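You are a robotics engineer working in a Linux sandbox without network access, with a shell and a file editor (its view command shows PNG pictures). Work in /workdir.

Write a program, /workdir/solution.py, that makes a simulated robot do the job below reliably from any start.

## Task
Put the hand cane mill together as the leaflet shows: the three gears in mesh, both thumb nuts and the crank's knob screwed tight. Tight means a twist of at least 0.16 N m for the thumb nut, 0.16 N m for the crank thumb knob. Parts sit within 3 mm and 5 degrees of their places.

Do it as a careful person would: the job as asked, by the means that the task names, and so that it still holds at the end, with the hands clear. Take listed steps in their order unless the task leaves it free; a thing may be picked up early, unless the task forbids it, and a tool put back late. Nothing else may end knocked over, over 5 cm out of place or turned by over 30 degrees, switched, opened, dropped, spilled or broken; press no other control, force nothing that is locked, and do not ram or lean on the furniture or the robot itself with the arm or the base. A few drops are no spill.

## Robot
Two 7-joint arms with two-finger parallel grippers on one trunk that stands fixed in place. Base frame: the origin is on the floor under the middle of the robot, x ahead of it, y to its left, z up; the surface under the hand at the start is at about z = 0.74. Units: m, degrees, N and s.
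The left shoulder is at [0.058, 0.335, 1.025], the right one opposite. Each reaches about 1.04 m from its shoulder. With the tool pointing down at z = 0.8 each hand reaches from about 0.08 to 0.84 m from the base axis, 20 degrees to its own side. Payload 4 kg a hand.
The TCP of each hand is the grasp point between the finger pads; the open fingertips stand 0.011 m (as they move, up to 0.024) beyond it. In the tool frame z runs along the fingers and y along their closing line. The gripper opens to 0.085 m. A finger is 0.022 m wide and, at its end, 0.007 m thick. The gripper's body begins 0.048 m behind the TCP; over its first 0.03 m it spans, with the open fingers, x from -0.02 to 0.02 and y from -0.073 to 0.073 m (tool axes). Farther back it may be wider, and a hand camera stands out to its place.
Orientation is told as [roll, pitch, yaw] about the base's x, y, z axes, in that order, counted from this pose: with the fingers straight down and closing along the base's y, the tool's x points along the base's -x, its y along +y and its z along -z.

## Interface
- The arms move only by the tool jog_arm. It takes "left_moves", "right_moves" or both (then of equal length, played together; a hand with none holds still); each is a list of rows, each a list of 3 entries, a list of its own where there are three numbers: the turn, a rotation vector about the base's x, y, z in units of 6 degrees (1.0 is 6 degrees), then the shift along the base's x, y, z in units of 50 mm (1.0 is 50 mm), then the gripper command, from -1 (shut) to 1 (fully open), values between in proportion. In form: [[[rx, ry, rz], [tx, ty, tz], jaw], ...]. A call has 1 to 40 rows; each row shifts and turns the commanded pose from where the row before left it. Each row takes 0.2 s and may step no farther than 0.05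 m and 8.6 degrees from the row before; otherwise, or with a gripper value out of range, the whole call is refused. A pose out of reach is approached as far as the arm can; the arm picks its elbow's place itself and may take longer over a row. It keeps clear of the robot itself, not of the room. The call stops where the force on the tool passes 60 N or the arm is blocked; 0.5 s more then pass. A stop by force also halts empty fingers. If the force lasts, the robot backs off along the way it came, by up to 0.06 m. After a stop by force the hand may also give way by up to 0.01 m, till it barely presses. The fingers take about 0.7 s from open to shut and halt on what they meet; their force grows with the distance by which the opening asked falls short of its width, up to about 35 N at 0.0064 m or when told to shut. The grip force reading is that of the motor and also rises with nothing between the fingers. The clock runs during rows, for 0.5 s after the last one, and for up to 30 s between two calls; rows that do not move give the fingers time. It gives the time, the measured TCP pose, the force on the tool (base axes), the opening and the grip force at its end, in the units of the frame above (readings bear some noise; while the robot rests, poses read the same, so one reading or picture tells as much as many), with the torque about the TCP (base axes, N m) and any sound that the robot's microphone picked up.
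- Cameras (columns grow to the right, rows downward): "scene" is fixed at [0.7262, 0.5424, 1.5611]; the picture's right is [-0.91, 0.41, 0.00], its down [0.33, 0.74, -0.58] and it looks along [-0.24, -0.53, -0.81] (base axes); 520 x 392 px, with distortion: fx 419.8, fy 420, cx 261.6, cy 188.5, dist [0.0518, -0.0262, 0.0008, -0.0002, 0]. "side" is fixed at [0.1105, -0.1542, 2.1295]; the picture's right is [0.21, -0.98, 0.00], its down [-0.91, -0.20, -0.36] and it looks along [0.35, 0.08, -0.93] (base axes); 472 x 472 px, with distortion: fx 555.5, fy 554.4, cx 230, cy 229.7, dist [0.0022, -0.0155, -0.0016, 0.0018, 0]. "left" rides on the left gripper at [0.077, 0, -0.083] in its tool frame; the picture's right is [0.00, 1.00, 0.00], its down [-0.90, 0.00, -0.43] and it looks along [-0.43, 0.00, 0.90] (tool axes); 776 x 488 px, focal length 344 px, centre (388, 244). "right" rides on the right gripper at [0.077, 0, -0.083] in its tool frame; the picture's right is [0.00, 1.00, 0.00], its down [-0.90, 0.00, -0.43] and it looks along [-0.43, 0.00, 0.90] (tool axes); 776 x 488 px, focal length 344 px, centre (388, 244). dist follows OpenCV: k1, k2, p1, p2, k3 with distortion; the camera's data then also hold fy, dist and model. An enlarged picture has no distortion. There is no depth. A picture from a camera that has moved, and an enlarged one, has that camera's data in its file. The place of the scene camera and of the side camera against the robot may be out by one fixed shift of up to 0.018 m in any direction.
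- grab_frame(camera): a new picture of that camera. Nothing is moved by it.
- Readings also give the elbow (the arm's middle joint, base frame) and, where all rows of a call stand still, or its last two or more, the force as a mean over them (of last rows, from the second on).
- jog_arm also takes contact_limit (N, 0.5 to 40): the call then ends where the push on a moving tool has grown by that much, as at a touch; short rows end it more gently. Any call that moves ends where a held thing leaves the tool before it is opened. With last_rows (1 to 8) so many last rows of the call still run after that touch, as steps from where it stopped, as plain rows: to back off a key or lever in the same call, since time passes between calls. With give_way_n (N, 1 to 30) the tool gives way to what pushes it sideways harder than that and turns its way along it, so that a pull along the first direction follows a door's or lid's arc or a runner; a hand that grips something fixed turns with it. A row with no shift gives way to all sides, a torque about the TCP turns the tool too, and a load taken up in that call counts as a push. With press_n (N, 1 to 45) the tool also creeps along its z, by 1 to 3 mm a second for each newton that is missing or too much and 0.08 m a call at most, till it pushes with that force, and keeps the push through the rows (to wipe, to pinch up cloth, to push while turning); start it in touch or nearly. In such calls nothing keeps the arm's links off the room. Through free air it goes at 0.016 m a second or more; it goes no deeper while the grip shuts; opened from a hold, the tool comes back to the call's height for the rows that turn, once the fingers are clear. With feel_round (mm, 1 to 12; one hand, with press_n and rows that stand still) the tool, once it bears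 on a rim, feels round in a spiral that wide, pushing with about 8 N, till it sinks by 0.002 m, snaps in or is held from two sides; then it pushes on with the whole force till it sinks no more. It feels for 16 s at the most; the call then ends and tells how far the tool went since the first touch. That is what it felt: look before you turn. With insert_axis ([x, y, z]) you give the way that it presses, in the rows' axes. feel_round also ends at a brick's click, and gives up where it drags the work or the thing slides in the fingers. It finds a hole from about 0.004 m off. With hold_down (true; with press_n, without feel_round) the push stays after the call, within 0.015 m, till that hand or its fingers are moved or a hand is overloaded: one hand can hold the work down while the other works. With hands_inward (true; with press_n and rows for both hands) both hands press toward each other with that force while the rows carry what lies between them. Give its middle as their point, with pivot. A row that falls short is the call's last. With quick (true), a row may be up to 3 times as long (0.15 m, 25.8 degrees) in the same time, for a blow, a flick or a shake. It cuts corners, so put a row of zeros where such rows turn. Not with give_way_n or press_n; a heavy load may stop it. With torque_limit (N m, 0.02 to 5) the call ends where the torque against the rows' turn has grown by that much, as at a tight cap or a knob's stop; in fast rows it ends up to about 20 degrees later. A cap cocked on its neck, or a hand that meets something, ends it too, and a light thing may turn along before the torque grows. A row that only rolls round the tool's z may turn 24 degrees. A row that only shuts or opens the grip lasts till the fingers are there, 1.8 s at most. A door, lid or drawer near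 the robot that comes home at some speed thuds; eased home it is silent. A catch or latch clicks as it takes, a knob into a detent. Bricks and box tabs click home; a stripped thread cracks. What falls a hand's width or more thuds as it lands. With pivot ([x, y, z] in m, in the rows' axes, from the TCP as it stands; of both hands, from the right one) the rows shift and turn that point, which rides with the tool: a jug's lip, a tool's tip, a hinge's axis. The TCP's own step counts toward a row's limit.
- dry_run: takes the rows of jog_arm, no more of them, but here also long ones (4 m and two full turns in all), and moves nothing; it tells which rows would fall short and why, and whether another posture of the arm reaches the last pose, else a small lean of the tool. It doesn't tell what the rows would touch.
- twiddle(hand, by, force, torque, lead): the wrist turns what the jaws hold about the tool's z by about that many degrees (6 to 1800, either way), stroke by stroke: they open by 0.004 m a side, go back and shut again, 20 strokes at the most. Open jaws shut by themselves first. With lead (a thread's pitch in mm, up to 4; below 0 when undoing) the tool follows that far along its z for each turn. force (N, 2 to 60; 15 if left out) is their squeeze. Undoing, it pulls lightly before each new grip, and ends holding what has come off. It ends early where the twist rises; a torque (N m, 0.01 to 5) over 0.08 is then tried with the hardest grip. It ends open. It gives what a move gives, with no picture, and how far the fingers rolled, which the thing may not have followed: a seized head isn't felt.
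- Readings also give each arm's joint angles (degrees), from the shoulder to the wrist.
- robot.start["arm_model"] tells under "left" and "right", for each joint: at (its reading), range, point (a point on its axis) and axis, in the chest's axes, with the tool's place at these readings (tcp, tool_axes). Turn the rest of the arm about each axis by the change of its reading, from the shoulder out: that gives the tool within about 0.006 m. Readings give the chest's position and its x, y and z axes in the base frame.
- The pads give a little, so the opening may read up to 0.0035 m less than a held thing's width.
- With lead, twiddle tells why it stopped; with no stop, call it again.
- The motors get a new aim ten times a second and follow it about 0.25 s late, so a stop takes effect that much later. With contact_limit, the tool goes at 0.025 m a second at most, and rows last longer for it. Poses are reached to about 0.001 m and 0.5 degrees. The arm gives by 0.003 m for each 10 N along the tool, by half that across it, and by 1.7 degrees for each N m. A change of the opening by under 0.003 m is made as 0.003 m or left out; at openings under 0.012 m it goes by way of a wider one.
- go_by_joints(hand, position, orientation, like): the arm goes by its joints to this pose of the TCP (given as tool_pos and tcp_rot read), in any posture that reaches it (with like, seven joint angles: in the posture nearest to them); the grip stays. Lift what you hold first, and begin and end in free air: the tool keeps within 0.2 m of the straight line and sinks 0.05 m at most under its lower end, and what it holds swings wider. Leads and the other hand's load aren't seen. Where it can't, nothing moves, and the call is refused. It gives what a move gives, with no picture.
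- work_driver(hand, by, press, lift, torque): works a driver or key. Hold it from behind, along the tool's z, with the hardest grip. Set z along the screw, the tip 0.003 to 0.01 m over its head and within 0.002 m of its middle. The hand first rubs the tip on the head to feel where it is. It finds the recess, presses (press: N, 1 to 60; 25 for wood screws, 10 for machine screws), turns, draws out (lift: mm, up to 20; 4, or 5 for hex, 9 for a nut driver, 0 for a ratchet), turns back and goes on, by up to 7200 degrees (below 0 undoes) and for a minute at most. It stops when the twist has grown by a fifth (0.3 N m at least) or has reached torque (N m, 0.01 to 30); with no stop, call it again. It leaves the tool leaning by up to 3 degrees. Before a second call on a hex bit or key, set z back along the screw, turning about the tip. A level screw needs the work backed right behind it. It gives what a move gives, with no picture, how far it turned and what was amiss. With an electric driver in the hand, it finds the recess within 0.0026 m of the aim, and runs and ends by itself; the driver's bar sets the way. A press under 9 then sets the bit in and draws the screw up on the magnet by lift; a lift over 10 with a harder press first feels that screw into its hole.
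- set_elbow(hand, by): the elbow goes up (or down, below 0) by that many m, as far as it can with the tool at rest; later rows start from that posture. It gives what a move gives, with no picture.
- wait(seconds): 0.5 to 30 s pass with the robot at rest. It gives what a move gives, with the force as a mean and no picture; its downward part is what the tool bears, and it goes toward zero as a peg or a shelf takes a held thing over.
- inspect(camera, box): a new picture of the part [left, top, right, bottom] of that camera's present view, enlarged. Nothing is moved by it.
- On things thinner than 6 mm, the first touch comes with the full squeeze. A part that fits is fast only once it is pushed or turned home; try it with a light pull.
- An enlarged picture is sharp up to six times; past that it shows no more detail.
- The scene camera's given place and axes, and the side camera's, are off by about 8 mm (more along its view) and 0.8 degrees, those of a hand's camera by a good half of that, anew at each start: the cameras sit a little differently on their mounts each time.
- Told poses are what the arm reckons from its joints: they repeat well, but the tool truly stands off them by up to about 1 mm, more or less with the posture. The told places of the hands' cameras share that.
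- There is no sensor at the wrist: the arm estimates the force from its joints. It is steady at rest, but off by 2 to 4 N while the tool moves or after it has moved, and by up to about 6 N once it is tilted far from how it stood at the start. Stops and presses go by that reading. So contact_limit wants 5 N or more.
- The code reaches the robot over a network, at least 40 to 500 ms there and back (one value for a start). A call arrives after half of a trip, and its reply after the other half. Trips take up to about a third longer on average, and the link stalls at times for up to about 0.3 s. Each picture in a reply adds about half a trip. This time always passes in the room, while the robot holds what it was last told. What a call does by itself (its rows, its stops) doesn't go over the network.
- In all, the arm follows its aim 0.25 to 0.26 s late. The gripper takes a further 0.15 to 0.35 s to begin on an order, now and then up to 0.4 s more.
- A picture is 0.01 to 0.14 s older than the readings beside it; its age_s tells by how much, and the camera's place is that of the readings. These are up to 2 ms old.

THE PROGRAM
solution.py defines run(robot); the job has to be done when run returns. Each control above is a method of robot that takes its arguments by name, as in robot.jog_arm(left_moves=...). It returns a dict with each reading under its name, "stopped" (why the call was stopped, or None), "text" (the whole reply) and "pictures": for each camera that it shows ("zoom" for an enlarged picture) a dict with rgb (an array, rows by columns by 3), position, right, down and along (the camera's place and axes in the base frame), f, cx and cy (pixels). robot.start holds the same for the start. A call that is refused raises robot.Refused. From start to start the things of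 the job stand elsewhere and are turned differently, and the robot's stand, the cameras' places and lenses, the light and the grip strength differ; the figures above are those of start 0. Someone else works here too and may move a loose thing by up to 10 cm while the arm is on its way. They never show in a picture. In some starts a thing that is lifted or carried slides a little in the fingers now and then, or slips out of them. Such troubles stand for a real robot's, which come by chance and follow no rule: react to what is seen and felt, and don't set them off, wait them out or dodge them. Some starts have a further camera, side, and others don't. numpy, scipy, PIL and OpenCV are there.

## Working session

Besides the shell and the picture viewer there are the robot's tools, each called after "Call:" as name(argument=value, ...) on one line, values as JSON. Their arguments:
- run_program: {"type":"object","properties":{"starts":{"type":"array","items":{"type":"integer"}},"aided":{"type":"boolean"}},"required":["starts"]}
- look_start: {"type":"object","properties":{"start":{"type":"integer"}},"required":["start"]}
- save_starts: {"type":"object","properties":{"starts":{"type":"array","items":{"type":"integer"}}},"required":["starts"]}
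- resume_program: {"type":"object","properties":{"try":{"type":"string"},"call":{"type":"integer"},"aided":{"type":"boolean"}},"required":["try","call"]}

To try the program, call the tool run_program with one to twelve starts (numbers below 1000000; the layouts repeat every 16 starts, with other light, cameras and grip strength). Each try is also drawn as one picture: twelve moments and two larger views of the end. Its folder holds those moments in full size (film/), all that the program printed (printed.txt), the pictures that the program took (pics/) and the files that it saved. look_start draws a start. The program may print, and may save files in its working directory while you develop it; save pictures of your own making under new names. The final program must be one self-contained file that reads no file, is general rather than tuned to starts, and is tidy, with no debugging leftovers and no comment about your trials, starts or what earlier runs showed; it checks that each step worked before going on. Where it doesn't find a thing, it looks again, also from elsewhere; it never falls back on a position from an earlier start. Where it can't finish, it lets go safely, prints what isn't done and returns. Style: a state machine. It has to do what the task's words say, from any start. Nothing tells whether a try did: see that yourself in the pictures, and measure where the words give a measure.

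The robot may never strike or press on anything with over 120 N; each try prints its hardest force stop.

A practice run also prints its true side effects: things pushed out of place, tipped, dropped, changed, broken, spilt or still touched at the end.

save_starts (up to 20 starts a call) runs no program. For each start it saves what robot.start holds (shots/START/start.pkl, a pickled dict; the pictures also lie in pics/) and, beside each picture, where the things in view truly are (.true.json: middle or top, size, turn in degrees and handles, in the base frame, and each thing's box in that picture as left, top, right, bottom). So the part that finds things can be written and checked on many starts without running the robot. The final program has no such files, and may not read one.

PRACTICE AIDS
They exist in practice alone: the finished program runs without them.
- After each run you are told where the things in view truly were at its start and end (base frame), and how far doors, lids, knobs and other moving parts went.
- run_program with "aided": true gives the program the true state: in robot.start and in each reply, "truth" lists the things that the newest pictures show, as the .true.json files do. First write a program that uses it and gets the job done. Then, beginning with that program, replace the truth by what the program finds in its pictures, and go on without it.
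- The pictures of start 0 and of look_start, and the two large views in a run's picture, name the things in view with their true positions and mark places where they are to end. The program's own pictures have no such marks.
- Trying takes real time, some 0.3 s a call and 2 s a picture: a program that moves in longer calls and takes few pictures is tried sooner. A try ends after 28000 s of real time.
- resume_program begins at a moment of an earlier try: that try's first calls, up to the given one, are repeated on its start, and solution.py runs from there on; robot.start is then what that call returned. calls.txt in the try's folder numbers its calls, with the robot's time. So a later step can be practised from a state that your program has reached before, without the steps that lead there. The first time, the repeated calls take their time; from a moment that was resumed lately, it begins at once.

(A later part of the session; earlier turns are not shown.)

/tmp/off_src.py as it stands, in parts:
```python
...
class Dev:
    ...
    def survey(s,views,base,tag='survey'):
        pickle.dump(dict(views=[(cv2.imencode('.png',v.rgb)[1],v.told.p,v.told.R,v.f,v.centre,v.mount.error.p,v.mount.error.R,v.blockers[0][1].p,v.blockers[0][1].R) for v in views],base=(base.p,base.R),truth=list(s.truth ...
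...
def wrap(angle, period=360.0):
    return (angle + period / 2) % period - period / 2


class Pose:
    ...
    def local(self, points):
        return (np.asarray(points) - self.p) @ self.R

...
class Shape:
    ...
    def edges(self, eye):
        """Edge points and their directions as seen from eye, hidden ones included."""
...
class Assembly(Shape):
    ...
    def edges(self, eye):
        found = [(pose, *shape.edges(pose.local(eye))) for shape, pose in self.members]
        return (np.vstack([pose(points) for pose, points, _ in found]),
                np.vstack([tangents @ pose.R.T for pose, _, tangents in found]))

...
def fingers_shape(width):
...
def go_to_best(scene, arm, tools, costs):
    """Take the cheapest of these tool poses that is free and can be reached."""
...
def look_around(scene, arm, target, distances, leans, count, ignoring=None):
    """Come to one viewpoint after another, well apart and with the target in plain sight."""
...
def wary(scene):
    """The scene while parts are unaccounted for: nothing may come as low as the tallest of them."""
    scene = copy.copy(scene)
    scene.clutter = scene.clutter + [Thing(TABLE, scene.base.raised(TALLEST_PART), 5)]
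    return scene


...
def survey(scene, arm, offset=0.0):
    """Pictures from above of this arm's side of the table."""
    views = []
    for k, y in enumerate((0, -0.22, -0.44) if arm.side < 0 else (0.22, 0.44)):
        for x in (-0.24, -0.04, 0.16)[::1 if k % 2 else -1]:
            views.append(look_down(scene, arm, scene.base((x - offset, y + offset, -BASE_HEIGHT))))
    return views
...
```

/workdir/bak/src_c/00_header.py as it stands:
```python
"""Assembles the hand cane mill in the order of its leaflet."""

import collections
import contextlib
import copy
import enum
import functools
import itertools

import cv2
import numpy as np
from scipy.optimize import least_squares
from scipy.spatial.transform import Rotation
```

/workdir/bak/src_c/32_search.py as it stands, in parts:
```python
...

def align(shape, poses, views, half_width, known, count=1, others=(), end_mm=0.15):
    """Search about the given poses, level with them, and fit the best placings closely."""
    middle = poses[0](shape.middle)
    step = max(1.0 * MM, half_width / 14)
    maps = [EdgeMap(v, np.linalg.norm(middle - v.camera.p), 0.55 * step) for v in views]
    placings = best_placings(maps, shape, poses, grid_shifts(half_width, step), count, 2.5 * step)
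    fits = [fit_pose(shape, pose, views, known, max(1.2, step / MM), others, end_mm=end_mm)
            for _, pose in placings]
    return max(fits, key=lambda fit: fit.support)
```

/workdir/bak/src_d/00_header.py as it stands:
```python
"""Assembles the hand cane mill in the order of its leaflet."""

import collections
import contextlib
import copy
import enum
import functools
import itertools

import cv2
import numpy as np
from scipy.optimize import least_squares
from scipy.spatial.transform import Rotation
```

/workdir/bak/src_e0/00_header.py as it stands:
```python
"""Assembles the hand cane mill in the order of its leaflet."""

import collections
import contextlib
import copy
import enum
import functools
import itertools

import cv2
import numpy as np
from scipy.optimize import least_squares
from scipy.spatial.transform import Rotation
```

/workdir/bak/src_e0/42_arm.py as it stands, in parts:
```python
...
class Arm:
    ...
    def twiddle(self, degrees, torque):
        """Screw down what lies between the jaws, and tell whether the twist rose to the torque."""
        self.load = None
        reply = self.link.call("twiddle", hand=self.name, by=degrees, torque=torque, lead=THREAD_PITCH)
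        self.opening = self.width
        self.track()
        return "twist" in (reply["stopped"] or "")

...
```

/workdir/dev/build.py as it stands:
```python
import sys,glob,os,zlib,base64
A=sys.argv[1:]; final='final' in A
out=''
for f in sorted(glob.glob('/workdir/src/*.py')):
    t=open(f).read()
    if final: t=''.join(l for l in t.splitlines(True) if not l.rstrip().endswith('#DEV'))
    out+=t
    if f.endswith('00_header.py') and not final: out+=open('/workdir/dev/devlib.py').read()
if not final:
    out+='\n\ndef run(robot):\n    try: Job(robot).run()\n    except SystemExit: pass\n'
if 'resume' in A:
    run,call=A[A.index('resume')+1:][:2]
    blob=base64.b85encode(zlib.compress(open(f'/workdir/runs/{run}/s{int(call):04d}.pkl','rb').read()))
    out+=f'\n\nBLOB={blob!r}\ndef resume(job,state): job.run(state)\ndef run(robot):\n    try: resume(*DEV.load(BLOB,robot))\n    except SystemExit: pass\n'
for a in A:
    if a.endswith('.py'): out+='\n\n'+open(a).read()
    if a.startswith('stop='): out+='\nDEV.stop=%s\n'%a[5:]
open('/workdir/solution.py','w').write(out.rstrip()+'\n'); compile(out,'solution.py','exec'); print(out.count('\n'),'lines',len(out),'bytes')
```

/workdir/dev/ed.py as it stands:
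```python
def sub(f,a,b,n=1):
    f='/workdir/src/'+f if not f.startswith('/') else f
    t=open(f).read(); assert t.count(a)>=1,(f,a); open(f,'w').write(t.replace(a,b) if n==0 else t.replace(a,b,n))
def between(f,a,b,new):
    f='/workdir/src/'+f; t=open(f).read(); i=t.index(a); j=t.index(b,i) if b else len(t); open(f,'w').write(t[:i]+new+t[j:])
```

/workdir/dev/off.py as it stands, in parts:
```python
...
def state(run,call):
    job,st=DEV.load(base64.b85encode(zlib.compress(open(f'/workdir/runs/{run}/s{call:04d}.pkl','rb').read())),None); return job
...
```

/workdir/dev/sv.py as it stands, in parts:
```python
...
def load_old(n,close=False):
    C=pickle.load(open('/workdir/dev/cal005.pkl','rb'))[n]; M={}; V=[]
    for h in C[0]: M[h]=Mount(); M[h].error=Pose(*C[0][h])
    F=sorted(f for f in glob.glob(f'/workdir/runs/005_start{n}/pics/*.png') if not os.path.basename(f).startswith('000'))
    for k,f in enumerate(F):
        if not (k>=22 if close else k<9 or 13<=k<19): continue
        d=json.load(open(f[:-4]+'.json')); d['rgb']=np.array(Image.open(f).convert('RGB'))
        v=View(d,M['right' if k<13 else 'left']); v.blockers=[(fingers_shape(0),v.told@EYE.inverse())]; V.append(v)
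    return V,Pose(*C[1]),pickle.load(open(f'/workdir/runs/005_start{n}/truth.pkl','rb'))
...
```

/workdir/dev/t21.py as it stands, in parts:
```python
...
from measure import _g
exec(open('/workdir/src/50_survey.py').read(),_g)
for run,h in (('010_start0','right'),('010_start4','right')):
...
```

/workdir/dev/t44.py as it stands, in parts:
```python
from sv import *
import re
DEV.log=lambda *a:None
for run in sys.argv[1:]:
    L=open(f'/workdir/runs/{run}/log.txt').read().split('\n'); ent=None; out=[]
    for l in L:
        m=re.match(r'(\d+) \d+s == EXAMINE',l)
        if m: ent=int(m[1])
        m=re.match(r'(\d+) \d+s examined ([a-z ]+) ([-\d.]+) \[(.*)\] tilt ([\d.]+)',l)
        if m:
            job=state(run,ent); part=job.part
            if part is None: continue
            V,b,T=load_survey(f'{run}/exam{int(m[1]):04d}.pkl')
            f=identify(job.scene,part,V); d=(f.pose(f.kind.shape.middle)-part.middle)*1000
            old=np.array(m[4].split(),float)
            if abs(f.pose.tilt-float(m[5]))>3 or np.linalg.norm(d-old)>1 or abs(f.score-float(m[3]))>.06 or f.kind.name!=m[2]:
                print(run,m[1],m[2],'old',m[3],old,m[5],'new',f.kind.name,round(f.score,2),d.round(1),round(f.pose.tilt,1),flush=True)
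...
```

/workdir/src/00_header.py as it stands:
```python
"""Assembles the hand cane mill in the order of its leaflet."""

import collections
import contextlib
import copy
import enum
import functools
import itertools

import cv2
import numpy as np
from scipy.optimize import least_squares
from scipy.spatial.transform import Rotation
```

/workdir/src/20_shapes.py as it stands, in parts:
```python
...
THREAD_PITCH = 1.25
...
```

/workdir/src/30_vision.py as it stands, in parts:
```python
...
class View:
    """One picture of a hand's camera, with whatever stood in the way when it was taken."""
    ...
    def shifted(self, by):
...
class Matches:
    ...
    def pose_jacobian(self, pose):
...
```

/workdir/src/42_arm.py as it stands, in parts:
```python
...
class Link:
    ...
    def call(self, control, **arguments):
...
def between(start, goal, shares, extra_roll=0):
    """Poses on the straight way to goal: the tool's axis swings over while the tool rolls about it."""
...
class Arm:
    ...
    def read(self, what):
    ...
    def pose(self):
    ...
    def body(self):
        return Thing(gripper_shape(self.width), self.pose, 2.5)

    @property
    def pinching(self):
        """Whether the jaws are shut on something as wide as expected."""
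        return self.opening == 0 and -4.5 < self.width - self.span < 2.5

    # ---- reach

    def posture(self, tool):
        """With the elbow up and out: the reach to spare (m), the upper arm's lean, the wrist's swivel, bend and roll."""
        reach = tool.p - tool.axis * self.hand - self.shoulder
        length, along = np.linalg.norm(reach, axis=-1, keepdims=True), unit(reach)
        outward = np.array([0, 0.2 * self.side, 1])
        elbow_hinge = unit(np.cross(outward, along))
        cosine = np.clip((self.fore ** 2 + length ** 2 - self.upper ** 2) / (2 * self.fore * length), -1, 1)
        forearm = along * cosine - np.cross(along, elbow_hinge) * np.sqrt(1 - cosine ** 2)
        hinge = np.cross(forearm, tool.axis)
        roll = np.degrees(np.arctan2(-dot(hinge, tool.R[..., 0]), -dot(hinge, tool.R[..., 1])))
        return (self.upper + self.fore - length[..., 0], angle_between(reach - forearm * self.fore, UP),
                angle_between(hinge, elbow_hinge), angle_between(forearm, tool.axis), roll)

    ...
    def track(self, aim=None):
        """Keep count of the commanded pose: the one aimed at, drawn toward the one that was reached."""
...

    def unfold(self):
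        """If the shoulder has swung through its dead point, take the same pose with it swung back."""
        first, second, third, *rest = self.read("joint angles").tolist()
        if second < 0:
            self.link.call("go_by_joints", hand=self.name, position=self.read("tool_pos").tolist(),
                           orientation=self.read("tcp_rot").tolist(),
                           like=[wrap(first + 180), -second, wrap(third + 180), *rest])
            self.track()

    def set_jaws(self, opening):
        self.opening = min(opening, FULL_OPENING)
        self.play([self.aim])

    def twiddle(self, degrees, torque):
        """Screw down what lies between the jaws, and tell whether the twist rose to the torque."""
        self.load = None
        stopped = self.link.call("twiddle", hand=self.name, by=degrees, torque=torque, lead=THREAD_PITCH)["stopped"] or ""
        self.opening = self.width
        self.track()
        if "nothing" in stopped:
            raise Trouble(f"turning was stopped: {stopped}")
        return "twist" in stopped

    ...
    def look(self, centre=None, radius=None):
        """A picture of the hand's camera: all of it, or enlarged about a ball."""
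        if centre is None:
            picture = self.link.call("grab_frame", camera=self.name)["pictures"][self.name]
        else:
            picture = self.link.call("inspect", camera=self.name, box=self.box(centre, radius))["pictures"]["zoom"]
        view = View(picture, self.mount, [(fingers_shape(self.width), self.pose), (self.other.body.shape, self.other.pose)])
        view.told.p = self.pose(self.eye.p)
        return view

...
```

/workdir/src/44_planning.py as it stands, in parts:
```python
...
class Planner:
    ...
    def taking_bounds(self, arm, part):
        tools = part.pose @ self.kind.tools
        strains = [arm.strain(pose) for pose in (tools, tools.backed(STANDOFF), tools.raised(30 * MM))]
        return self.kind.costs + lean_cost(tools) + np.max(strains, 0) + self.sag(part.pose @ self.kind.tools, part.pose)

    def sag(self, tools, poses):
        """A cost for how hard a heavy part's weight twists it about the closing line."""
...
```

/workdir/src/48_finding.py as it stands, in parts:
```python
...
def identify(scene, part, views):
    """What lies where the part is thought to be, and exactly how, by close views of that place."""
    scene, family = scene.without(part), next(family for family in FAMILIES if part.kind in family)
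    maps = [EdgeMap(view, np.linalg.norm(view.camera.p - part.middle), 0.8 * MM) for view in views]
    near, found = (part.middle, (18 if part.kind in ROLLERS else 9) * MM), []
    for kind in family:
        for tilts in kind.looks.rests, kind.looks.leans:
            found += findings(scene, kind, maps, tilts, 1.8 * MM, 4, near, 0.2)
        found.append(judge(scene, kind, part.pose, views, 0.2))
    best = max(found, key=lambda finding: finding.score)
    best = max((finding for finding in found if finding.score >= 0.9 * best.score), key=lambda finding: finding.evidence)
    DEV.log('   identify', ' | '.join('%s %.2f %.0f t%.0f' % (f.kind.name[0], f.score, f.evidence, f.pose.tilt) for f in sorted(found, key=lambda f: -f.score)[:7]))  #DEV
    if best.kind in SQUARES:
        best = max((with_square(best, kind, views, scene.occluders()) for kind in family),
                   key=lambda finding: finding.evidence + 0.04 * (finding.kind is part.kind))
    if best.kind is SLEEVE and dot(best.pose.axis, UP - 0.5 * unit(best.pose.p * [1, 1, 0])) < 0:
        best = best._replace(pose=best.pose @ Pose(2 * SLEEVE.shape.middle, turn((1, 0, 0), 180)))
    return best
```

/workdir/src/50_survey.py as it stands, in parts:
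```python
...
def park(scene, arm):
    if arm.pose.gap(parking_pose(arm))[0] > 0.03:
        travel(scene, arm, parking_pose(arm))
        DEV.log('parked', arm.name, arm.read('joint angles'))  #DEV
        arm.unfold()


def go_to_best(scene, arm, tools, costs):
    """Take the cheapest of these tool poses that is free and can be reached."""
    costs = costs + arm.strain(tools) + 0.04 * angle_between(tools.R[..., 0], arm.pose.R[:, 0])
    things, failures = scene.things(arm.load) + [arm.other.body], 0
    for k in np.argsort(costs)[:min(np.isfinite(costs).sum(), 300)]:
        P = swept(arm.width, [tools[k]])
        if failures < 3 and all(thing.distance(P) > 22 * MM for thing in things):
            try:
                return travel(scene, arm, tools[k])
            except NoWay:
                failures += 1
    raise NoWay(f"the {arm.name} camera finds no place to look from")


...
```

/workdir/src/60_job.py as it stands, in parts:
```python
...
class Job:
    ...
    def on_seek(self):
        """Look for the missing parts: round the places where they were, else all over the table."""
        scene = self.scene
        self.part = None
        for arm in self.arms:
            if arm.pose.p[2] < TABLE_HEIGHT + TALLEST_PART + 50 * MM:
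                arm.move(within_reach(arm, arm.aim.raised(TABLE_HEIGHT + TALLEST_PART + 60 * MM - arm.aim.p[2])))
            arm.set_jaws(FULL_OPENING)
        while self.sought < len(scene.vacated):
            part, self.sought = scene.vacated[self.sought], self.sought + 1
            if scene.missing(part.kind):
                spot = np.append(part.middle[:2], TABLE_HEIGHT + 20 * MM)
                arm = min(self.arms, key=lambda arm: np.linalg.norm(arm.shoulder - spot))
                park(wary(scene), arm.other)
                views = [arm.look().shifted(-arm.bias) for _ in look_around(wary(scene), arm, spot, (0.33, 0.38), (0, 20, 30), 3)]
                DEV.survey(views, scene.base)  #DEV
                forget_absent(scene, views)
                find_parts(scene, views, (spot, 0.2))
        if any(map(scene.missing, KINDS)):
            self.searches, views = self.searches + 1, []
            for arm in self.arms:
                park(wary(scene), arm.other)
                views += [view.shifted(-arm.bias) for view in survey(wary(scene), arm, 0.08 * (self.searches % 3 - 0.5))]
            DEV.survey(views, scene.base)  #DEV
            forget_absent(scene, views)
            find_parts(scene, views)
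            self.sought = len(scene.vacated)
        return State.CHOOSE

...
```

```bash
cd /workdir && cat src/30_vision.py src/32_search.py src/34_calibration.py
```

```text
# ---------------------------------------------------------------- fitting shapes to pictures

GRAIN = 64
HSV_STEPS = np.float32([360, 1, 1]) / 255


def nearest_rotation(M):
    u, _, vt = np.linalg.svd(M)
    return u @ vt


def sample(image, uv, interpolation=cv2.INTER_LINEAR):
    """The image's values at points given as an array of shape (rows, columns, 2)."""
    return cv2.remap(image, np.ascontiguousarray(uv, np.float32), None, interpolation)


class Tint:
    """A range of colours: a hue with its spread (degrees), and ranges of saturation and brightness."""

    def __init__(self, hue=0, spread=360, saturation=(0, 1), value=(0, 1)):
        self.hue, self.spread, self.saturation, self.value = hue, spread, saturation, value

    def match(self, hsv):
        hue, *levels = np.moveaxis(hsv * HSV_STEPS, -1, 0)
        match = np.clip(3 - 2 * np.abs(wrap(hue - self.hue)) / self.spread, 0, 1)
        for level, (low, high) in zip(levels, (self.saturation, self.value)):
            match = match * np.clip(1 + np.minimum(level - low, high - level) / 0.1, 0, 1)
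        return match.astype(np.float32)


class Mount:
    """How a hand's camera truly sits, as against its told place."""

    def __init__(self):
        self.error = Pose()


class View:
    """One picture of a hand's camera, with whatever stood in the way when it was taken."""

    def __init__(self, picture, mount, blockers=()):
        self.rgb, self.mount, self.blockers = picture["rgb"], mount, list(blockers)
        axes = np.column_stack([picture["right"], picture["down"], picture["along"]])
        self.told = Pose(picture["position"], nearest_rotation(axes))
        self.f, self.centre = picture["f"], np.array([picture["cx"], picture["cy"]]) - 0.5
        self.size, self.mask = np.array(self.rgb.shape[1::-1]), None

    @property
    def camera(self):
        return self.told @ self.mount.error

    def slopes(self):
        """Colour gradients along the picture's columns and rows, in GRAIN units to its grain."""
        tones = cv2.GaussianBlur(np.sqrt(self.rgb.astype(np.float32) + 12), (0, 0), 0.9)
        gx, gy = cv2.Sobel(tones, -1, 1, 0), cv2.Sobel(tones, -1, 0, 1)
        grain = max(float(np.median(np.linalg.norm(gx[::4, ::4], axis=2))), 0.2)
        return [np.round(slope * (GRAIN / grain)).astype(np.int16) for slope in (gx, gy)]

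    def hsv(self):
        smooth = cv2.GaussianBlur(self.rgb.astype(np.float32) + 3, (0, 0), 0.8)
        return np.round(cv2.cvtColor(smooth / 258, cv2.COLOR_RGB2HSV) / HSV_STEPS).astype(np.uint8)

    def shifted(self, by):
        view = copy.copy(self)
        view.told, view.blockers = self.told.shifted(by), [(shape, pose.shifted(by)) for shape, pose in self.blockers]
        return view

    def tinted(self, tint):
        """This view with only those edges left that border on the given colours."""
        if tint is None:
            return self
        mask = cv2.dilate(tint.match(self.hsv), np.ones((7, 7)))
        slopes = [(slope * mask[..., None]).astype(np.int16) for slope in self.slopes]
        view = copy.copy(self)
        view.mask, view.slopes = mask, slopes
        return view

    def project(self, P):
        C = self.camera.local(P)
        return self.centre + self.f * C[..., :2] / np.maximum(C[..., 2:], 1e-4)

    def inside(self, uv, margin=3):
        return ((uv > margin) & (uv < self.size - 1 - margin)).all(-1)

    def on_level(self, uv, z):
        """The points at height z that show at these pixels."""
        camera = self.camera
        xy = (np.asarray(uv, float) - self.centre) / self.f
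        rays = np.concatenate([xy, np.ones_like(xy[..., :1])], -1) @ camera.R.T
        return camera.p + rays * ((z - camera.p[2]) / np.minimum(rays[..., 2:], -1e-6))

    def shows(self, P, others=()):
        """Which of the points are in the picture and not behind something."""
        seen, eye = self.inside(self.project(P)), self.camera.p
        for shape, pose in self.blockers + list(others):
            if not seen.any():
                break
            rays, to_middle = unit(P[seen] - eye), pose(shape.middle) - eye
            if np.linalg.norm(np.cross(rays, to_middle), axis=1).min() < shape.radius:
                seen[seen] = ~shape.hides(pose.local(P[seen]), pose.local(eye))
        return seen

    def visible_edges(self, shape, pose, others=()):
        points, tangents = shape.edges(pose.local(self.camera.p))
        seen = self.shows(pose(points), [(shape, pose), *others])
        return points[seen], tangents[seen]


class Matches:
    """The steps in brightness that lie across a shape's edges in one view."""

    CHOICES = 4

    def __init__(self, view, shape, pose, reach, others=()):
        self.view = view
        points, tangents = view.visible_edges(shape, pose, others)
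        uv = view.project(pose(points))
        along = view.project(pose(points + tangents * 0.2 * MM)) - uv
        depth = view.camera.local(pose(points))[:, 2]
        keep = np.linalg.norm(along, axis=1) > 0.25 * 0.2 * MM * view.f / depth
        self.points, self.uv, along = points[keep], uv[keep], unit(along[keep])
        self.normal = along[:, ::-1] * [1, -1]
        self.count = len(self.points)
        if self.count:
            self.pixel = float(np.median(depth)) / view.f
            self.find_steps(along, int(np.clip(reach / self.pixel, 4, 60)))

    def find_steps(self, along, reach):
        offsets = np.arange(-reach, reach + 1)
        line = self.uv[:, None] + offsets[:, None] * self.normal[:, None]
        gx, gy = (sum(sample(g, line + s * along[:, None]) / np.float32(3 * GRAIN) for s in (-1.3, 0, 1.3))
                  for g in self.view.slopes)
        nx, ny = self.normal[:, 0, None, None], self.normal[:, 1, None, None]
        across = np.linalg.norm(gx * nx + gy * ny, axis=2)
        askew = np.linalg.norm(gy * nx - gx * ny, axis=2)
        before, here, after = across[:, :-2], across[:, 1:-1], across[:, 2:]
        clean = np.maximum(here - 1.6 * askew[:, 1:-1] - 1.5, 0)
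        strength = np.where((here > before) & (here >= after), clean / (clean + 2.5), 0)
        place = offsets[1:-1] + 0.5 * (after - before) / np.maximum(2 * here - before - after, 1e-6)
        order = np.argsort(-strength * (1 - 0.4 * np.abs(offsets[1:-1]) / reach), 1)[:, :self.CHOICES]
        self.offsets = np.take_along_axis(place, order, 1)
        self.strength = np.take_along_axis(strength, order, 1)

    def residuals(self, pose, tolerance):
        """Per edge point: the way to its likeliest step in m, and the weight of that match."""
        moved = ((self.view.project(pose(self.points)) - self.uv) * self.normal).sum(1)
        misses = (self.offsets - moved[:, None]) * self.pixel
        weights = self.strength * np.exp(-0.5 * (misses / max(tolerance, 0.8 * self.pixel)) ** 2)
        best = np.arange(self.count), weights.argmax(1)
        return misses[best], weights[best]

    def sensitivities(self, pose):
        """Edge points in the camera's frame, and how their shifts show across the edges."""
        C = self.view.camera.local(pose(self.points))
        slope = np.column_stack([self.normal, -(self.normal * C[:, :2]).sum(1) / C[:, 2]])
        return C, slope * (self.pixel * self.view.f / C[:, 2:])

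    def pose_jacobian(self, pose):
        slope = self.sensitivities(pose)[1] @ self.view.camera.R.T
        return np.hstack([slope, np.cross(pose(self.points) - pose.p, slope)])

    def camera_jacobian(self, pose):
        C, slope = self.sensitivities(pose)
        return -np.hstack([slope, np.cross(C, slope)])

    def noise(self, tolerance):
        return np.sqrt(max(self.count / 60, 1)) * max(tolerance / 2, 0.4 * self.pixel)


def nudged(pose, step):
    return Pose(pose.p + step[:3], Rotation.from_rotvec(step[3:]).as_matrix() @ pose.R)


def difference(pose, origin):
    return np.concatenate([pose.p - origin.p, np.radians(rotvec(pose.R @ origin.R.T))])


def stiffness(shift_mm, turn_degrees, axes=np.eye(3)):
    """The inverse covariance of a pose that is known to these deviations along these axes."""
    K = np.zeros((6, 6))
    K[:3, :3] = axes @ np.diag((np.ones(3) * shift_mm * MM) ** -2) @ axes.T
    K[3:, 3:] = axes @ np.diag(np.radians(np.ones(3) * turn_degrees) ** -2) @ axes.T
    return K


def stages(start_mm, end_mm=0.15):
    n = max(2, int(np.ceil(np.log(start_mm / end_mm) / np.log(2.2))) + 1)
    return np.geomspace(start_mm, end_mm, n) * MM


Fit = collections.namedtuple("Fit", "pose support count")


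def support(matches, pose, tolerance=0.3 * MM):
    """The share of the edge points in view that the pictures bear out, and their number."""
    weights = [m.residuals(pose, tolerance)[1] for m in matches if m.count]
    count = sum(map(len, weights))
    return (float(np.concatenate(weights).mean()) if count else 0.0), count


def fit_pose(shape, pose, views, known, start_mm=2.0, others=(), prior=None, end_mm=0.15):
    """Move a shape until its edges lie on those in the views; known holds it near the prior."""
    prior, matches = prior or pose, []
    for tolerance in stages(start_mm, end_mm):
        matches = [m for m in (Matches(v, shape, pose, 2.5 * tolerance, others) for v in views)
                   if m.count]
        for _ in range(4):
            H, g = known.copy(), -known @ difference(pose, prior)
            for m in matches:
                misses, weights = m.residuals(pose, tolerance)
                J = m.pose_jacobian(pose)
                weighted = J.T * (weights / m.noise(tolerance) ** 2)
                H += weighted @ J
                g += weighted @ misses
            pose = nudged(pose, np.linalg.solve(H, g))
    return Fit(pose, *support(matches, pose, max(2 * end_mm, 0.3) * MM))


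# ---------------------------------------------------------------- searching for shapes

BINS = 8
OUTLINE_POINTS = 64


def percent(shares):
    return np.round(100 * shares).astype(np.int8)


class EdgeMap:
    """A view at a coarse scale: how much (in percent) each pixel looks like an edge of each direction."""

    def __init__(self, view, depth, pixel=0.8 * MM):
        self.view = view
        scale = min(1.0, depth / view.f / pixel)
        size = np.round(view.size * scale).astype(int)
        small = cv2.resize(view.rgb, tuple(size), interpolation=cv2.INTER_AREA)
        self.f, self.centre = view.f * scale, (view.centre + 0.5) * scale - 0.5
        self.width, self.height = size
        tones = cv2.GaussianBlur(np.sqrt(small.astype(np.float32) + 12), (0, 0), 0.7)
        gx, gy = cv2.Sobel(tones, -1, 1, 0), cv2.Sobel(tones, -1, 0, 1)
        a, b = (gx * gx - gy * gy).sum(2), 2 * (gx * gy).sum(2)
        power, heading = (a * a + b * b) ** 0.25, 0.5 * np.arctan2(b, a)
        grid = np.stack(np.meshgrid(np.arange(size[0]), np.arange(size[1])), -1)
        step = np.stack([np.cos(heading), np.sin(heading)], -1)
        ridge = (power >= sample(power, grid + step)) & (power >= sample(power, grid - step))
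        clean = np.maximum(power - 2 * max(np.median(power), 0.3), 0)
        strength = (ridge * clean / (clean + 1.5)).astype(np.float32)
        if view.mask is not None:
            strength *= cv2.resize(view.mask, tuple(size), interpolation=cv2.INTER_AREA)
        self.free = self.free_of_blockers(scale, depth)
        self.maps = np.stack([percent(self.spread(strength, heading, k) * self.free) for k in range(BINS)])
        self.busy, self.coloured = percent(cv2.dilate(strength * self.free, np.ones((21, 21))) * self.free), {}

    @staticmethod
    def spread(strength, heading, k):
        off = np.abs(wrap(heading - k * np.pi / BINS, np.pi)) / (np.pi / BINS)
        near = strength * np.clip(1.7 - off, 0, 1).astype(np.float32)
        wide = np.maximum(0.85 * cv2.dilate(near, np.ones((3, 3))), 0.5 * cv2.dilate(near, np.ones((5, 5))))
        wide = np.maximum(near, wide)
        return wide - 0.6 * cv2.GaussianBlur(wide, (0, 0), 7)

    def free_of_blockers(self, scale, depth):
        free = np.ones((self.height, self.width), np.uint8)
        for shape, pose in self.view.blockers:
            for solid in shape.solids:
                P = pose(solid.skin(10 * MM))
                ahead = self.view.camera.local(P)[:, 2]
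                P = P[(ahead > 0.02) & (ahead < depth)]
                if len(P) > 3:
                    hull = cv2.convexHull(np.round(self.view.project(P) * scale).astype(np.int32))
                    cv2.fillConvexPoly(free, hull, 0)
        return cv2.erode(free, np.ones((5, 5)), borderValue=0)

    def blobs(self, tint):
        """Where something of this colour may be: near its pixels and near edges."""
        if tint not in self.coloured:
            colour = cv2.resize(tint.match(self.view.hsv), (self.width, self.height), interpolation=cv2.INTER_AREA)
            self.coloured[tint] = (cv2.dilate(colour, np.ones((9, 9))) * self.busy).astype(np.int8)
        return self.coloured[tint]

    def pixels(self, C):
        """Flat pixel indices for points in the camera's frame, clipped to the blank border."""
        zoom = np.float32(self.f) / np.maximum(C[2], np.float32(0.01))
        u = np.clip(C[0] * zoom + np.float32(self.centre[0] + 0.5), 0, self.width - 1)
        v = np.clip(C[1] * zoom + np.float32(self.centre[1] + 0.5), 0, self.height - 1)
        return v.astype(np.int32) * self.width + u.astype(np.int32)

    def lookup(self, image, P):
        return image.ravel()[self.pixels(self.view.camera.local(P).T.astype(np.float32))]

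    def score(self, shape, poses, shifts):
        """Mean edge response, and the share in view, for each pose moved by each shift."""
        camera = self.view.camera
        outlines = [outline(shape, pose.local(camera.p)) for pose in poses]
        P = camera.local(np.array([pose(points) for pose, (points, _) in zip(poses, outlines)]))
        T = np.array([tangents @ pose.R.T for pose, (_, tangents) in zip(poses, outlines)]) @ camera.R
        along = T[..., :2] - P[..., :2] / P[..., 2:] * T[..., 2:]
        bins = np.round(np.arctan2(along[..., 0], -along[..., 1]) * BINS / np.pi).astype(np.int32) % BINS
        P, shifts = P.astype(np.float32), (shifts @ camera.R).astype(np.float32)
        index = self.pixels([P[..., k, None] + shifts[:, k] for k in range(3)])
        share = self.free.ravel()[index].sum(1, np.int16) / OUTLINE_POINTS
        index += bins[..., None] * (self.width * self.height)
        total = self.maps.ravel()[index].sum(1, np.int16) / (100 * OUTLINE_POINTS)
        return total / np.maximum(share, 0.6), share


def outline(shape, eye):
    """A fixed number of the edge points that show from about this viewpoint."""
    offset = eye - shape.middle
    key = tuple(np.round(unit(offset) * 7).astype(int)), int(round(2 * np.log2(np.linalg.norm(offset))))
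    return outline_from(shape, *key)


@functools.lru_cache(maxsize=None)
def outline_from(shape, direction, octave):
    eye = shape.middle + unit(direction) * 2 ** (octave / 2)
    points, tangents = shape.edges(eye)
    seen = ~shape.hides(points, eye) & (np.abs((tangents * unit(eye - points)).sum(1)) < 0.96)
    seen = np.flatnonzero(seen) if seen.any() else np.arange(len(points))
    chosen = seen[np.linspace(0, len(seen) - 1, OUTLINE_POINTS).astype(int)]
    return points[chosen], tangents[chosen]


def grid_shifts(half_width, step):
    ticks = np.arange(-round(half_width / step), round(half_width / step) + 1) * step
    x, y = np.meshgrid(ticks, ticks)
    return np.column_stack([x.ravel(), y.ravel(), np.zeros(x.size)])


def joint_score(maps, shape, poses, shifts):
    """The score over several views, those that fit best counting most; zero where none sees."""
    total = np.zeros((len(poses), len(shifts)))
    weight, best = total.copy(), total.copy()
    for edge_map in maps:
        score, share = edge_map.score(shape, poses, shifts)
        counts = np.clip(2.5 * share - 1, 0, 1)
        total += counts * score
        weight += counts
        best = np.maximum(best, counts * score)
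    doubt = 0.3 if len(maps) > 1 else 1e-3
    return 0.75 * total / (weight + doubt) + 0.25 * best


def best_placings(maps, shape, poses, shifts, count=1, apart=6 * MM):
    """The best few of the shifted poses, no two of them alike, with their scores."""
    chunk = max(1, 6000 // len(shifts))
    score = np.vstack([joint_score(maps, shape, poses[k:k + chunk], shifts)
                       for k in range(0, len(poses), chunk)])
    probes = shape.skin[::max(1, len(shape.skin) // 12)]
    found = []
    for flat in np.argsort(-score, axis=None)[:60 * count]:
        i, j = np.unravel_index(flat, score.shape)
        pose = poses[i].shifted(shifts[j])
        if all(np.abs(pose(probes) - other(probes)).max() > apart for _, other in found):
            found.append((float(score[i, j]), pose))
        if len(found) == count:
            break
    return found


def align(shape, poses, views, half_width, known, count=1, others=(), across=UP):
    """Search about the given poses, in the plane across a direction, and fit the best placings closely."""
    middle = poses[0](shape.middle)
    step = max(1.0 * MM, half_width / 14)
    maps = [EdgeMap(v, np.linalg.norm(middle - v.camera.p), 0.55 * step) for v in views]
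    shifts = grid_shifts(half_width, step) @ shortest_turn(UP, across).T
    fits = [fit_pose(shape, pose, views, known, max(1.2, step / MM), others)
            for _, pose in best_placings(maps, shape, poses, shifts, count, 2.5 * step)]
    return max(fits, key=lambda fit: fit.support)


# ---------------------------------------------------------------- calibrating a hand's camera

def sight_base(view, guess, half_width=12 * MM):
    """The base as this one view has it, whatever the camera's error."""
    heights = [guess.raised(z * MM) for z in (0, -3, 3, -6, 6, -9, 9, -12, 12)]
    return align(BASE, heights, [view], half_width, stiffness(8, 1.5), count=4)


def sight_pads(view, tool, width):
    """The tool as its own camera has it, found by the pads."""
    pads, view.blockers = pad_faces_shape(width), []
    ticks = np.arange(-14, 14.1) * MM
    shifts = np.array(list(itertools.product(ticks, ticks[3:-3], ticks))) @ tool.R.T
    placings = best_placings([EdgeMap(view, 0.1, 0.4 * MM)], pads, [tool], shifts, 6, 1.5 * MM)
    fits = [fit_pose(pads, pose, [view], stiffness(5, 0.02), 0.8, end_mm=0.12) for _, pose in placings]
    return max(fits, key=lambda fit: fit.support)


def solve_mount(mount, sightings, guess, pads=None):
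    """Set the camera's error so that all views agree about the base and the pads.

    Returns the base and how badly they still disagree (about 1 when all is well).
    """
    relative = [(view.told, view.camera.inverse() @ pose) for view, pose in sightings]
    noise = np.repeat([0.5 * MM, np.radians(0.12)], 3)
    spread = np.repeat([5 * MM, np.radians(0.6)], 3)
    anchors = [(view.told, view.camera.local(seen.p), tool.p) for view, seen, tool in filter(None, [pads])]

    def unpack(x):
        return nudged(Pose(), x[:6]), Pose(x[6:9], turn_z(x[9]))

    def misses(x):
        error, base = unpack(x)
        gaps = [difference(told @ error @ seen, base) / noise for told, seen in relative]
        gaps += [((told @ error)(seen) - true) / (0.1 * MM) for told, seen, true in anchors]
        return np.concatenate(gaps + [x[:6] / spread])

    start = np.concatenate([np.zeros(6), guess.p, [guess.yaw]])
    best = least_squares(misses, start, loss="soft_l1", x_scale="jac")
    mount.error, base = unpack(best.x)
    return base, np.sqrt(np.mean(best.fun[:-6] ** 2))
```

```bash
cd /workdir && cat > /tmp/e3.py <<'E'
import sys; sys.path.insert(0,'/workdir/dev')
from ed import *
between('30_vision.py','    def sensitivities','    def noise','''    def jacobian(self, pose):
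        """How shifts and turns of the shape show across its edges."""
        camera, P = self.view.camera, pose(self.points)
        C = camera.local(P)
        slope = np.column_stack([self.normal, -(self.normal * C[:, :2]).sum(1) / C[:, 2]])
        slope = slope * (self.pixel * self.view.f / C[:, 2:]) @ camera.R.T
        return np.hstack([slope, np.cross(P - pose.p, slope)])

''')
sub('30_vision.py','m.pose_jacobian(pose)','m.jacobian(pose)')
sub('42_arm.py','''"""With the elbow up and out: the reach to spare (m), the upper arm's lean, the wrist's swivel, bend and roll."""''','''"""The reach to spare (m), the upper arm's lean and the wrist's swivel, bend and roll, with the elbow up."""''')
sub('42_arm.py','''        stopped = self.link.call("twiddle", hand=self.name, by=degrees, torque=torque, lead=THREAD_PITCH)["stopped"] or ""
        self.opening = self.width
''','''        reply = self.link.call("twiddle", hand=self.name, by=degrees, torque=torque, lead=THREAD_PITCH)
        self.opening, stopped = self.width, reply["stopped"] or ""
''')
sub('42_arm.py','''        view = View(picture, self.mount, [(fingers_shape(self.width), self.pose), (self.other.body.shape, self.other.pose)])
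''','''        blockers = [(fingers_shape(self.width), self.pose), (self.other.body.shape, self.other.pose)]
        view = View(picture, self.mount, blockers)
''')
sub('44_planning.py',"np.max(strains, 0) + self.sag(part.pose @ self.kind.tools, part.pose)","np.max(strains, 0) + self.sag(tools, part.pose)")
sub('48_finding.py',"""    best = max(found, key=lambda finding: finding.score)
    best = max((finding for finding in found if finding.score >= 0.9 * best.score), key=lambda finding: finding.evidence)
""","""    enough = 0.9 * max(finding.score for finding in found)
    best = max((finding for finding in found if finding.score >= enough), key=lambda finding: finding.evidence)
""")
sub('60_job.py',"""                views = [arm.look().shifted(-arm.bias) for _ in look_around(wary(scene), arm, spot, (0.33, 0.38), (0, 20, 30), 3)]
""","""                views = [arm.look().shifted(-arm.bias)
                         for _ in look_around(wary(scene), arm, spot, (0.33, 0.38), (0, 20, 30), 3)]
""")
sub('60_job.py',"""            self.searches, views = self.searches + 1, []
""","""            self.searches += 1
            offset, views = 0.08 * (self.searches % 3 - 0.5), []
""")
sub('60_job.py',"survey(wary(scene), arm, 0.08 * (self.searches % 3 - 0.5))]","survey(wary(scene), arm, offset)]")
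E
python3 /tmp/e3.py; grep -n "prior" src/*.py | grep -v 30_vision; cd dev; python3 t44.py 020_start82 020_start88;  cd ..; dev/lg.sh 020_start88 1000 1120 '== |parked|search|identify' 150 | grep -E "TROUBLE|found|dry" | uniq -f1 | head -20
```

```text
020_start82 17
020_start88 868 crank thumb knob old 0.68 [ 0.02  0.24 -4.42] 0.39 new crank thumb knob 0.58 [-0.   0.3  1.5] 179.9
020_start88 1032 crank thumb knob old 0.13 [-1.44 -8.14 -4.57] 93.28 new crank thumb knob 0.07 [ 0.2 -4.  -4.1] 75.7
020_start88 27
1005 found crank thumb knob 0.37 [784.63 -55.30 754.76] tilt 96.63
1011    dry right hand would fall short: row 5, 6, 7, 8 (row 5: joint 1 at its end (1 is at the shoulder); short by 0.016 m and 7.0 degrees; ano
1012    dry right hand would fall short: row 5, 6, 7, 8 (row 5: joint 1 at its end (1 is at the shoulder); short by 0.016 m and 8.0 degrees; ano
1013    dry right hand would fall short: row 4, 5, 6, 7, 8 (row 4: joint 1 at its end (1 is at the shoulder); short by 0.003 m and 1.0 degrees; 
1014    dry right hand would fall short: row 6, 7, 8, 9 (row 6: joint 1 at its end (1 is at the shoulder); short by 0.009 m and 7.0 degrees; ano
1016    dry right hand would fall short: row 7, 8, 9, 10 (row 7: joint 1 at its end (1 is at the shoulder); short by 0.01 m and 7.0 degrees; ano
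1017    dry right hand would fall short: row 5, 6, 7, 8, 9, 10 (row 5: joint 1 at its end (1 is at the shoulder); short by 0.014 m and 7.0 degre
1018    dry right hand would fall short: row 5, 6, 7, 8, 9 (row 5: joint 1 at its end (1 is at the shoulder); short by 0.013 m and 7.0 degrees; 
1019    dry right hand would fall short: row 5, 6, 7, 8, 9, 10 (row 5: joint 1 at its end (1 is at the shoulder); short by 0.014 m and 7.0 degre
1019 TROUBLE the right camera finds no place to look from
1026    dry right hand would fall short: row 7, 8, 9, 10, 11, 12, 13 (row 7: joint 1 at its end (1 is at the shoulder); short by 0.004 m and 4.0
1027    dry right hand would fall short: row 7, 8, 9, 10, 11, 12, 13 (row 7: joint 1 at its end (1 is at the shoulder); short by 0.004 m and 6.0
1028    dry right hand would fall short: row 8, 9, 10, 11, 12, 13, 14 (row 8: joint 1 at its end (1 is at the shoulder); short by 0.005 m and 7.
1032 TROUBLE the crank thumb knob is not where it was
1041    dry right hand would fall short: row 10, 11, 12, 13 (row 10: joint 1 at its end (1 is at the shoulder); short by 0.012 m and 4.0 degrees
1043    dry right hand would fall short: row 11, 12, 13, 14 (row 11: joint 1 at its end (1 is at the shoulder); short by 0.015 m and 5.0 degrees
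1044    dry right hand would fall short: row 7, 8, 9, 10, 11 (row 7: joint 1 at its end (1 is at the shoulder); short by 0.003 m and 1.0 degrees
1045    dry right hand would fall short: row 7, 8, 9, 10, 11 (row 7: joint 1 at its end (1 is at the shoulder); short by 0.004 m and 1.0 degrees
1046    dry right hand would fall short: row 8, 9, 10, 11, 12 (row 8: joint 1 at its end (1 is at the shoulder); short by 0.006 m and 2.0 degree
1047    dry right hand would fall short: row 10, 11, 12, 13, 14 (row 10: joint 1 at its end (1 is at the shoulder); short by 0.009 m and 3.0 deg
```

```bash
cd /workdir/dev && cat > t46.py <<'E'
from off import *
for f in sorted(glob.glob('/workdir/runs/020_start88/s*.pkl')):
    n=f.split('/')[-1][1:-4]
    if n.isdigit() and int(n)>900:
        job=state('020_start88',int(n)); a=job.arms[1]; print(n,a.read('joint angles'),a.pose.p,a.read('elbow'),np.round(a.posture(a.pose),1))
print(job.link.reading['arm_model']['right']['range'],job.link.reading['arm_model']['left']['range'])
E
python3 t46.py; grep -c "dry " ../runs/0{19,20,21}*/log.txt | tr '\n' ' '; grep -h "  dry " ../runs/0{19,20,21}*/log.txt | sed -E 's/.*\(row [0-9]+: ([^;(]*).*/\1/' | sort | uniq -c; grep -h "  dry " ../runs/020_start88/log.txt | tail -1
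```

```text
0905 [  25.3   48.3   34.8   43.9  -26.1   95.3 -167.6] [ 0.651 -0.18   1.007] [ 0.349 -0.201  1.302] [   0.    47.3    9.3   93.  -175.3]
0906 [  25.3   48.3   34.8   43.9  -26.1   95.3 -167.6] [ 0.651 -0.18   1.007] [ 0.349 -0.201  1.302] [   0.    47.3    9.3   93.  -175.3]
0908 [  25.3   48.3   34.8   43.9  -26.1   95.3 -167.6] [ 0.651 -0.18   1.007] [ 0.349 -0.201  1.302] [   0.    47.3    9.3   93.  -175.3]
0920 [  2.1  41.5 -10.4  53.2  -5.1  81.3  18.8] [ 0.658 -0.195  1.017] [ 0.338 -0.325  1.341] [  0.1  41.7   0.6  81.  -15.7]
0922 [  2.1  41.5 -10.4  53.2  -5.1  81.3  18.8] [ 0.658 -0.195  1.017] [ 0.338 -0.325  1.341] [  0.1  41.6   0.6  81.  -15.7]
0933 [27.6 52.9  0.  39.5 14.5 87.4  5.1] [ 0.672 -0.095  0.966] [ 0.36  -0.179  1.279] [ 0.  53.7 24.1 89.4 -1.1]
0942 [-15.4  41.4 -11.1  89.7 -29.7  33.2  -5.7] [ 0.682 -0.301  0.872] [ 0.326 -0.409  1.341] [ 0.2 41.6 22.3 31.5 12.1]
0944 [-15.4  41.4 -11.1  89.7 -29.7  33.2  -5.7] [ 0.682 -0.301  0.872] [ 0.326 -0.409  1.341] [ 0.2 41.6 22.3 31.5 12.1]
1005 [ 57.1 -43.3  92.4 113.8  23.7  55.5  57.7] [ 0.319 -0.595  0.961] [-0.084 -0.575  1.335] [   0.3   15.4   24.7   56.3 -107.4]
1019 [174.3 -60.1 127.3  66.1  53.3  48.9 -16.9] [ 0.755 -0.07   0.876] [ 0.422 -0.351  1.239] [ 0.1 51.6  8.6 39.9 -6.1]
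1021 [174.3 -60.1 127.3  66.1  53.3  48.9 -16.9] [ 0.755 -0.07   0.877] [ 0.422 -0.35   1.239] [ 0.1 51.6  8.6 39.9 -6.1]
1032 [175.4 -67.4 121.4  47.1  49.1  67.5 -97.4] [ 0.77  -0.101  0.872] [ 0.446 -0.346  1.191] [ 0.1 59.2  2.8 60.9 80.5]
1034 [175.4 -67.4 121.4  47.1  49.1  67.5 -97.4] [ 0.77  -0.101  0.872] [ 0.446 -0.346  1.191] [ 0.1 59.2  2.8 60.9 80.5]
1049 [148.5 -75.1  83.7  76.6  77.   61.1 -54. ] [ 0.752 -0.165  0.953] [ 0.411 -0.532  1.139] [ 0.1 42.8 23.6 36.7 -5. ]
1051 [148.5 -75.1  83.7  76.6  77.   61.1 -54. ] [ 0.752 -0.165  0.953] [ 0.411 -0.532  1.139] [ 0.1 42.8 23.6 36.7 -5. ]
1103 [ -99.3   76.7 -115.2  104.8   44.2  102.8   70.6] [ 0.267 -0.534  0.961] [-0.02  -0.73   1.127] [   0.3   19.6    8.7   75.3 -147. ]
1112 [-65.8  67.7 -69.8  55.8  57.8  95.9 -15.2] [ 0.472 -0.738  0.874] [ 0.21  -0.687  1.19 ] [ 0.1 51.9 10.2 79.7 -7.9]
[[-175.0, 175.0], [-126.0, 126.0], [-175.0, 175.0], [2.0, 145.0], [-175.0, 175.0], [-117.0, 117.0], [-175.0, 175.0]] [[-175.0, 175.0], [-126.0, 126.0], [-175.0, 175.0], [2.0, 145.0], [-175.0, 175.0], [-117.0, 117.0], [-175.0, 175.0]]
../runs/019_start65/log.txt:0 ../runs/019_start67/log.txt:0 ../runs/019_start69/log.txt:0 ../runs/019_start70/log.txt:0 ../runs/019_start71/log.txt:0 ../runs/019_start73/log.txt:0 ../runs/019_start74/log.txt:0 ../runs/019_start75/log.txt:0 ../runs/019_start76/log.txt:0 ../runs/019_start77/log.txt:0 ../runs/019_start78/log.txt:0 ../runs/020_start81/log.txt:0 ../runs/020_start82/log.txt:0 ../runs/020_start83/log.txt:0 ../runs/020_start84/log.txt:0 ../runs/020_start85/log.txt:0 ../runs/020_start88/log.txt:21 ../runs/020_start90/log.txt:0 ../runs/020_start92/log.txt:0 ../runs/020_start93/log.txt:0 ../runs/020_start94/log.txt:0 ../runs/020_start95/log.txt:0 ../runs/021_start81/log.txt:0      21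 joint 1 at its end 
1049 2357s    dry right hand would fall short: row 11, 12, 13, 14, 15 (row 11: joint 1 at its end (1 is at the shoulder); short by 0.012 m and 4.0 degrees; another posture of the arm reaches the last pose)
```

```bash
cd /workdir && cat > /tmp/e4.py <<'E'
import sys; sys.path.insert(0,'/workdir/dev')
from ed import *
between('42_arm.py','    def unfold','    def set_jaws','''    def unfold(self):
        """Take the same pose with the shoulder swung back through its dead point."""
        first, second, third, *rest = self.read("joint angles").tolist()
        self.link.call("go_by_joints", hand=self.name, position=self.read("tool_pos").tolist(),
                       orientation=self.read("tcp_rot").tolist(),
                       like=[wrap(first + 180), -second, wrap(third + 180), *rest])
        self.track()

''')
sub('42_arm.py','''    # ---- reach
''','''    @property
    def folded(self):
        """Whether the shoulder has swung through its dead point, past which its range is short."""
        return self.read("joint angles")[1] < 0

    # ---- reach
''')
sub('50_survey.py',"""        arm.unfold()
""","""    if arm.folded:
        arm.unfold()
""")
sub('50_survey.py','''can be reached."""
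''','''can be reached."""
    if arm.folded:
        with contextlib.suppress(NoWay):
            park(scene, arm)
''')
sub('30_vision.py',"others=(), prior=None, end_mm=0.15):","others=(), end_mm=0.15):")
sub('30_vision.py',"known holds it near the prior.","known holds it near where it starts.")
sub('30_vision.py',"prior, matches = prior or pose, []","prior, matches = pose, []")
E
python3 /tmp/e4.py; grep -n "fit_pose(" src/*.py | grep -c .; grep -h "parked" runs/0{19,20,21}*/log.txt | awk '{ if ($6+0<8) print }' | head; sed -n 1,40p src/50_survey.py
```

```text
14
47 74s parked right [121.80 -26.90 128.30 85.40 21.20 77.70 -15.00]
3 11s parked left [131.50 -23.20 145.10 84.90 13.30 76.00 -7.30]
1055 2369s parked right [113.50 -54.50 79.90 85.30 54.60 101.00 -45.30]
# ---------------------------------------------------------------- getting to know the room

TABLE_HEIGHT = 0.74
BASE_HEIGHT = 30 * MM
TALLEST_PART = 150 * MM


def parking_pose(arm):
    return Pose((0.48, 0.50 * arm.side, 1.03), turn_z(180 + 20 * arm.side) @ DOWN)


def park(scene, arm):
    if arm.pose.gap(parking_pose(arm))[0] > 0.03:
        travel(scene, arm, parking_pose(arm))
        DEV.log('parked', arm.name, arm.read('joint angles'))  #DEV
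    if arm.folded:
        arm.unfold()


def go_to_best(scene, arm, tools, costs):
    """Take the cheapest of these tool poses that is free and can be reached."""
    if arm.folded:
        with contextlib.suppress(NoWay):
            park(scene, arm)
    costs = costs + arm.strain(tools) + 0.04 * angle_between(tools.R[..., 0], arm.pose.R[:, 0])
    things, failures = scene.things(arm.load) + [arm.other.body], 0
    for k in np.argsort(costs)[:min(np.isfinite(costs).sum(), 300)]:
        P = swept(arm.width, [tools[k]])
        if failures < 3 and all(thing.distance(P) > 22 * MM for thing in things):
            try:
                return travel(scene, arm, tools[k])
            except NoWay:
                failures += 1
    raise NoWay(f"the {arm.name} camera finds no place to look from")


def look_down(scene, arm, spot, height=0.33):
    """A whole picture from about straight above a spot."""
    tools = viewpoints(arm, spot, (height, height + 0.05), (0, 15, 30))
    cameras = tools @ arm.eye
```

```bash
cd /workdir && cp -r src bak/src_e && python3 dev/build.py
```

```text
2766 lines 128531 bytes
```

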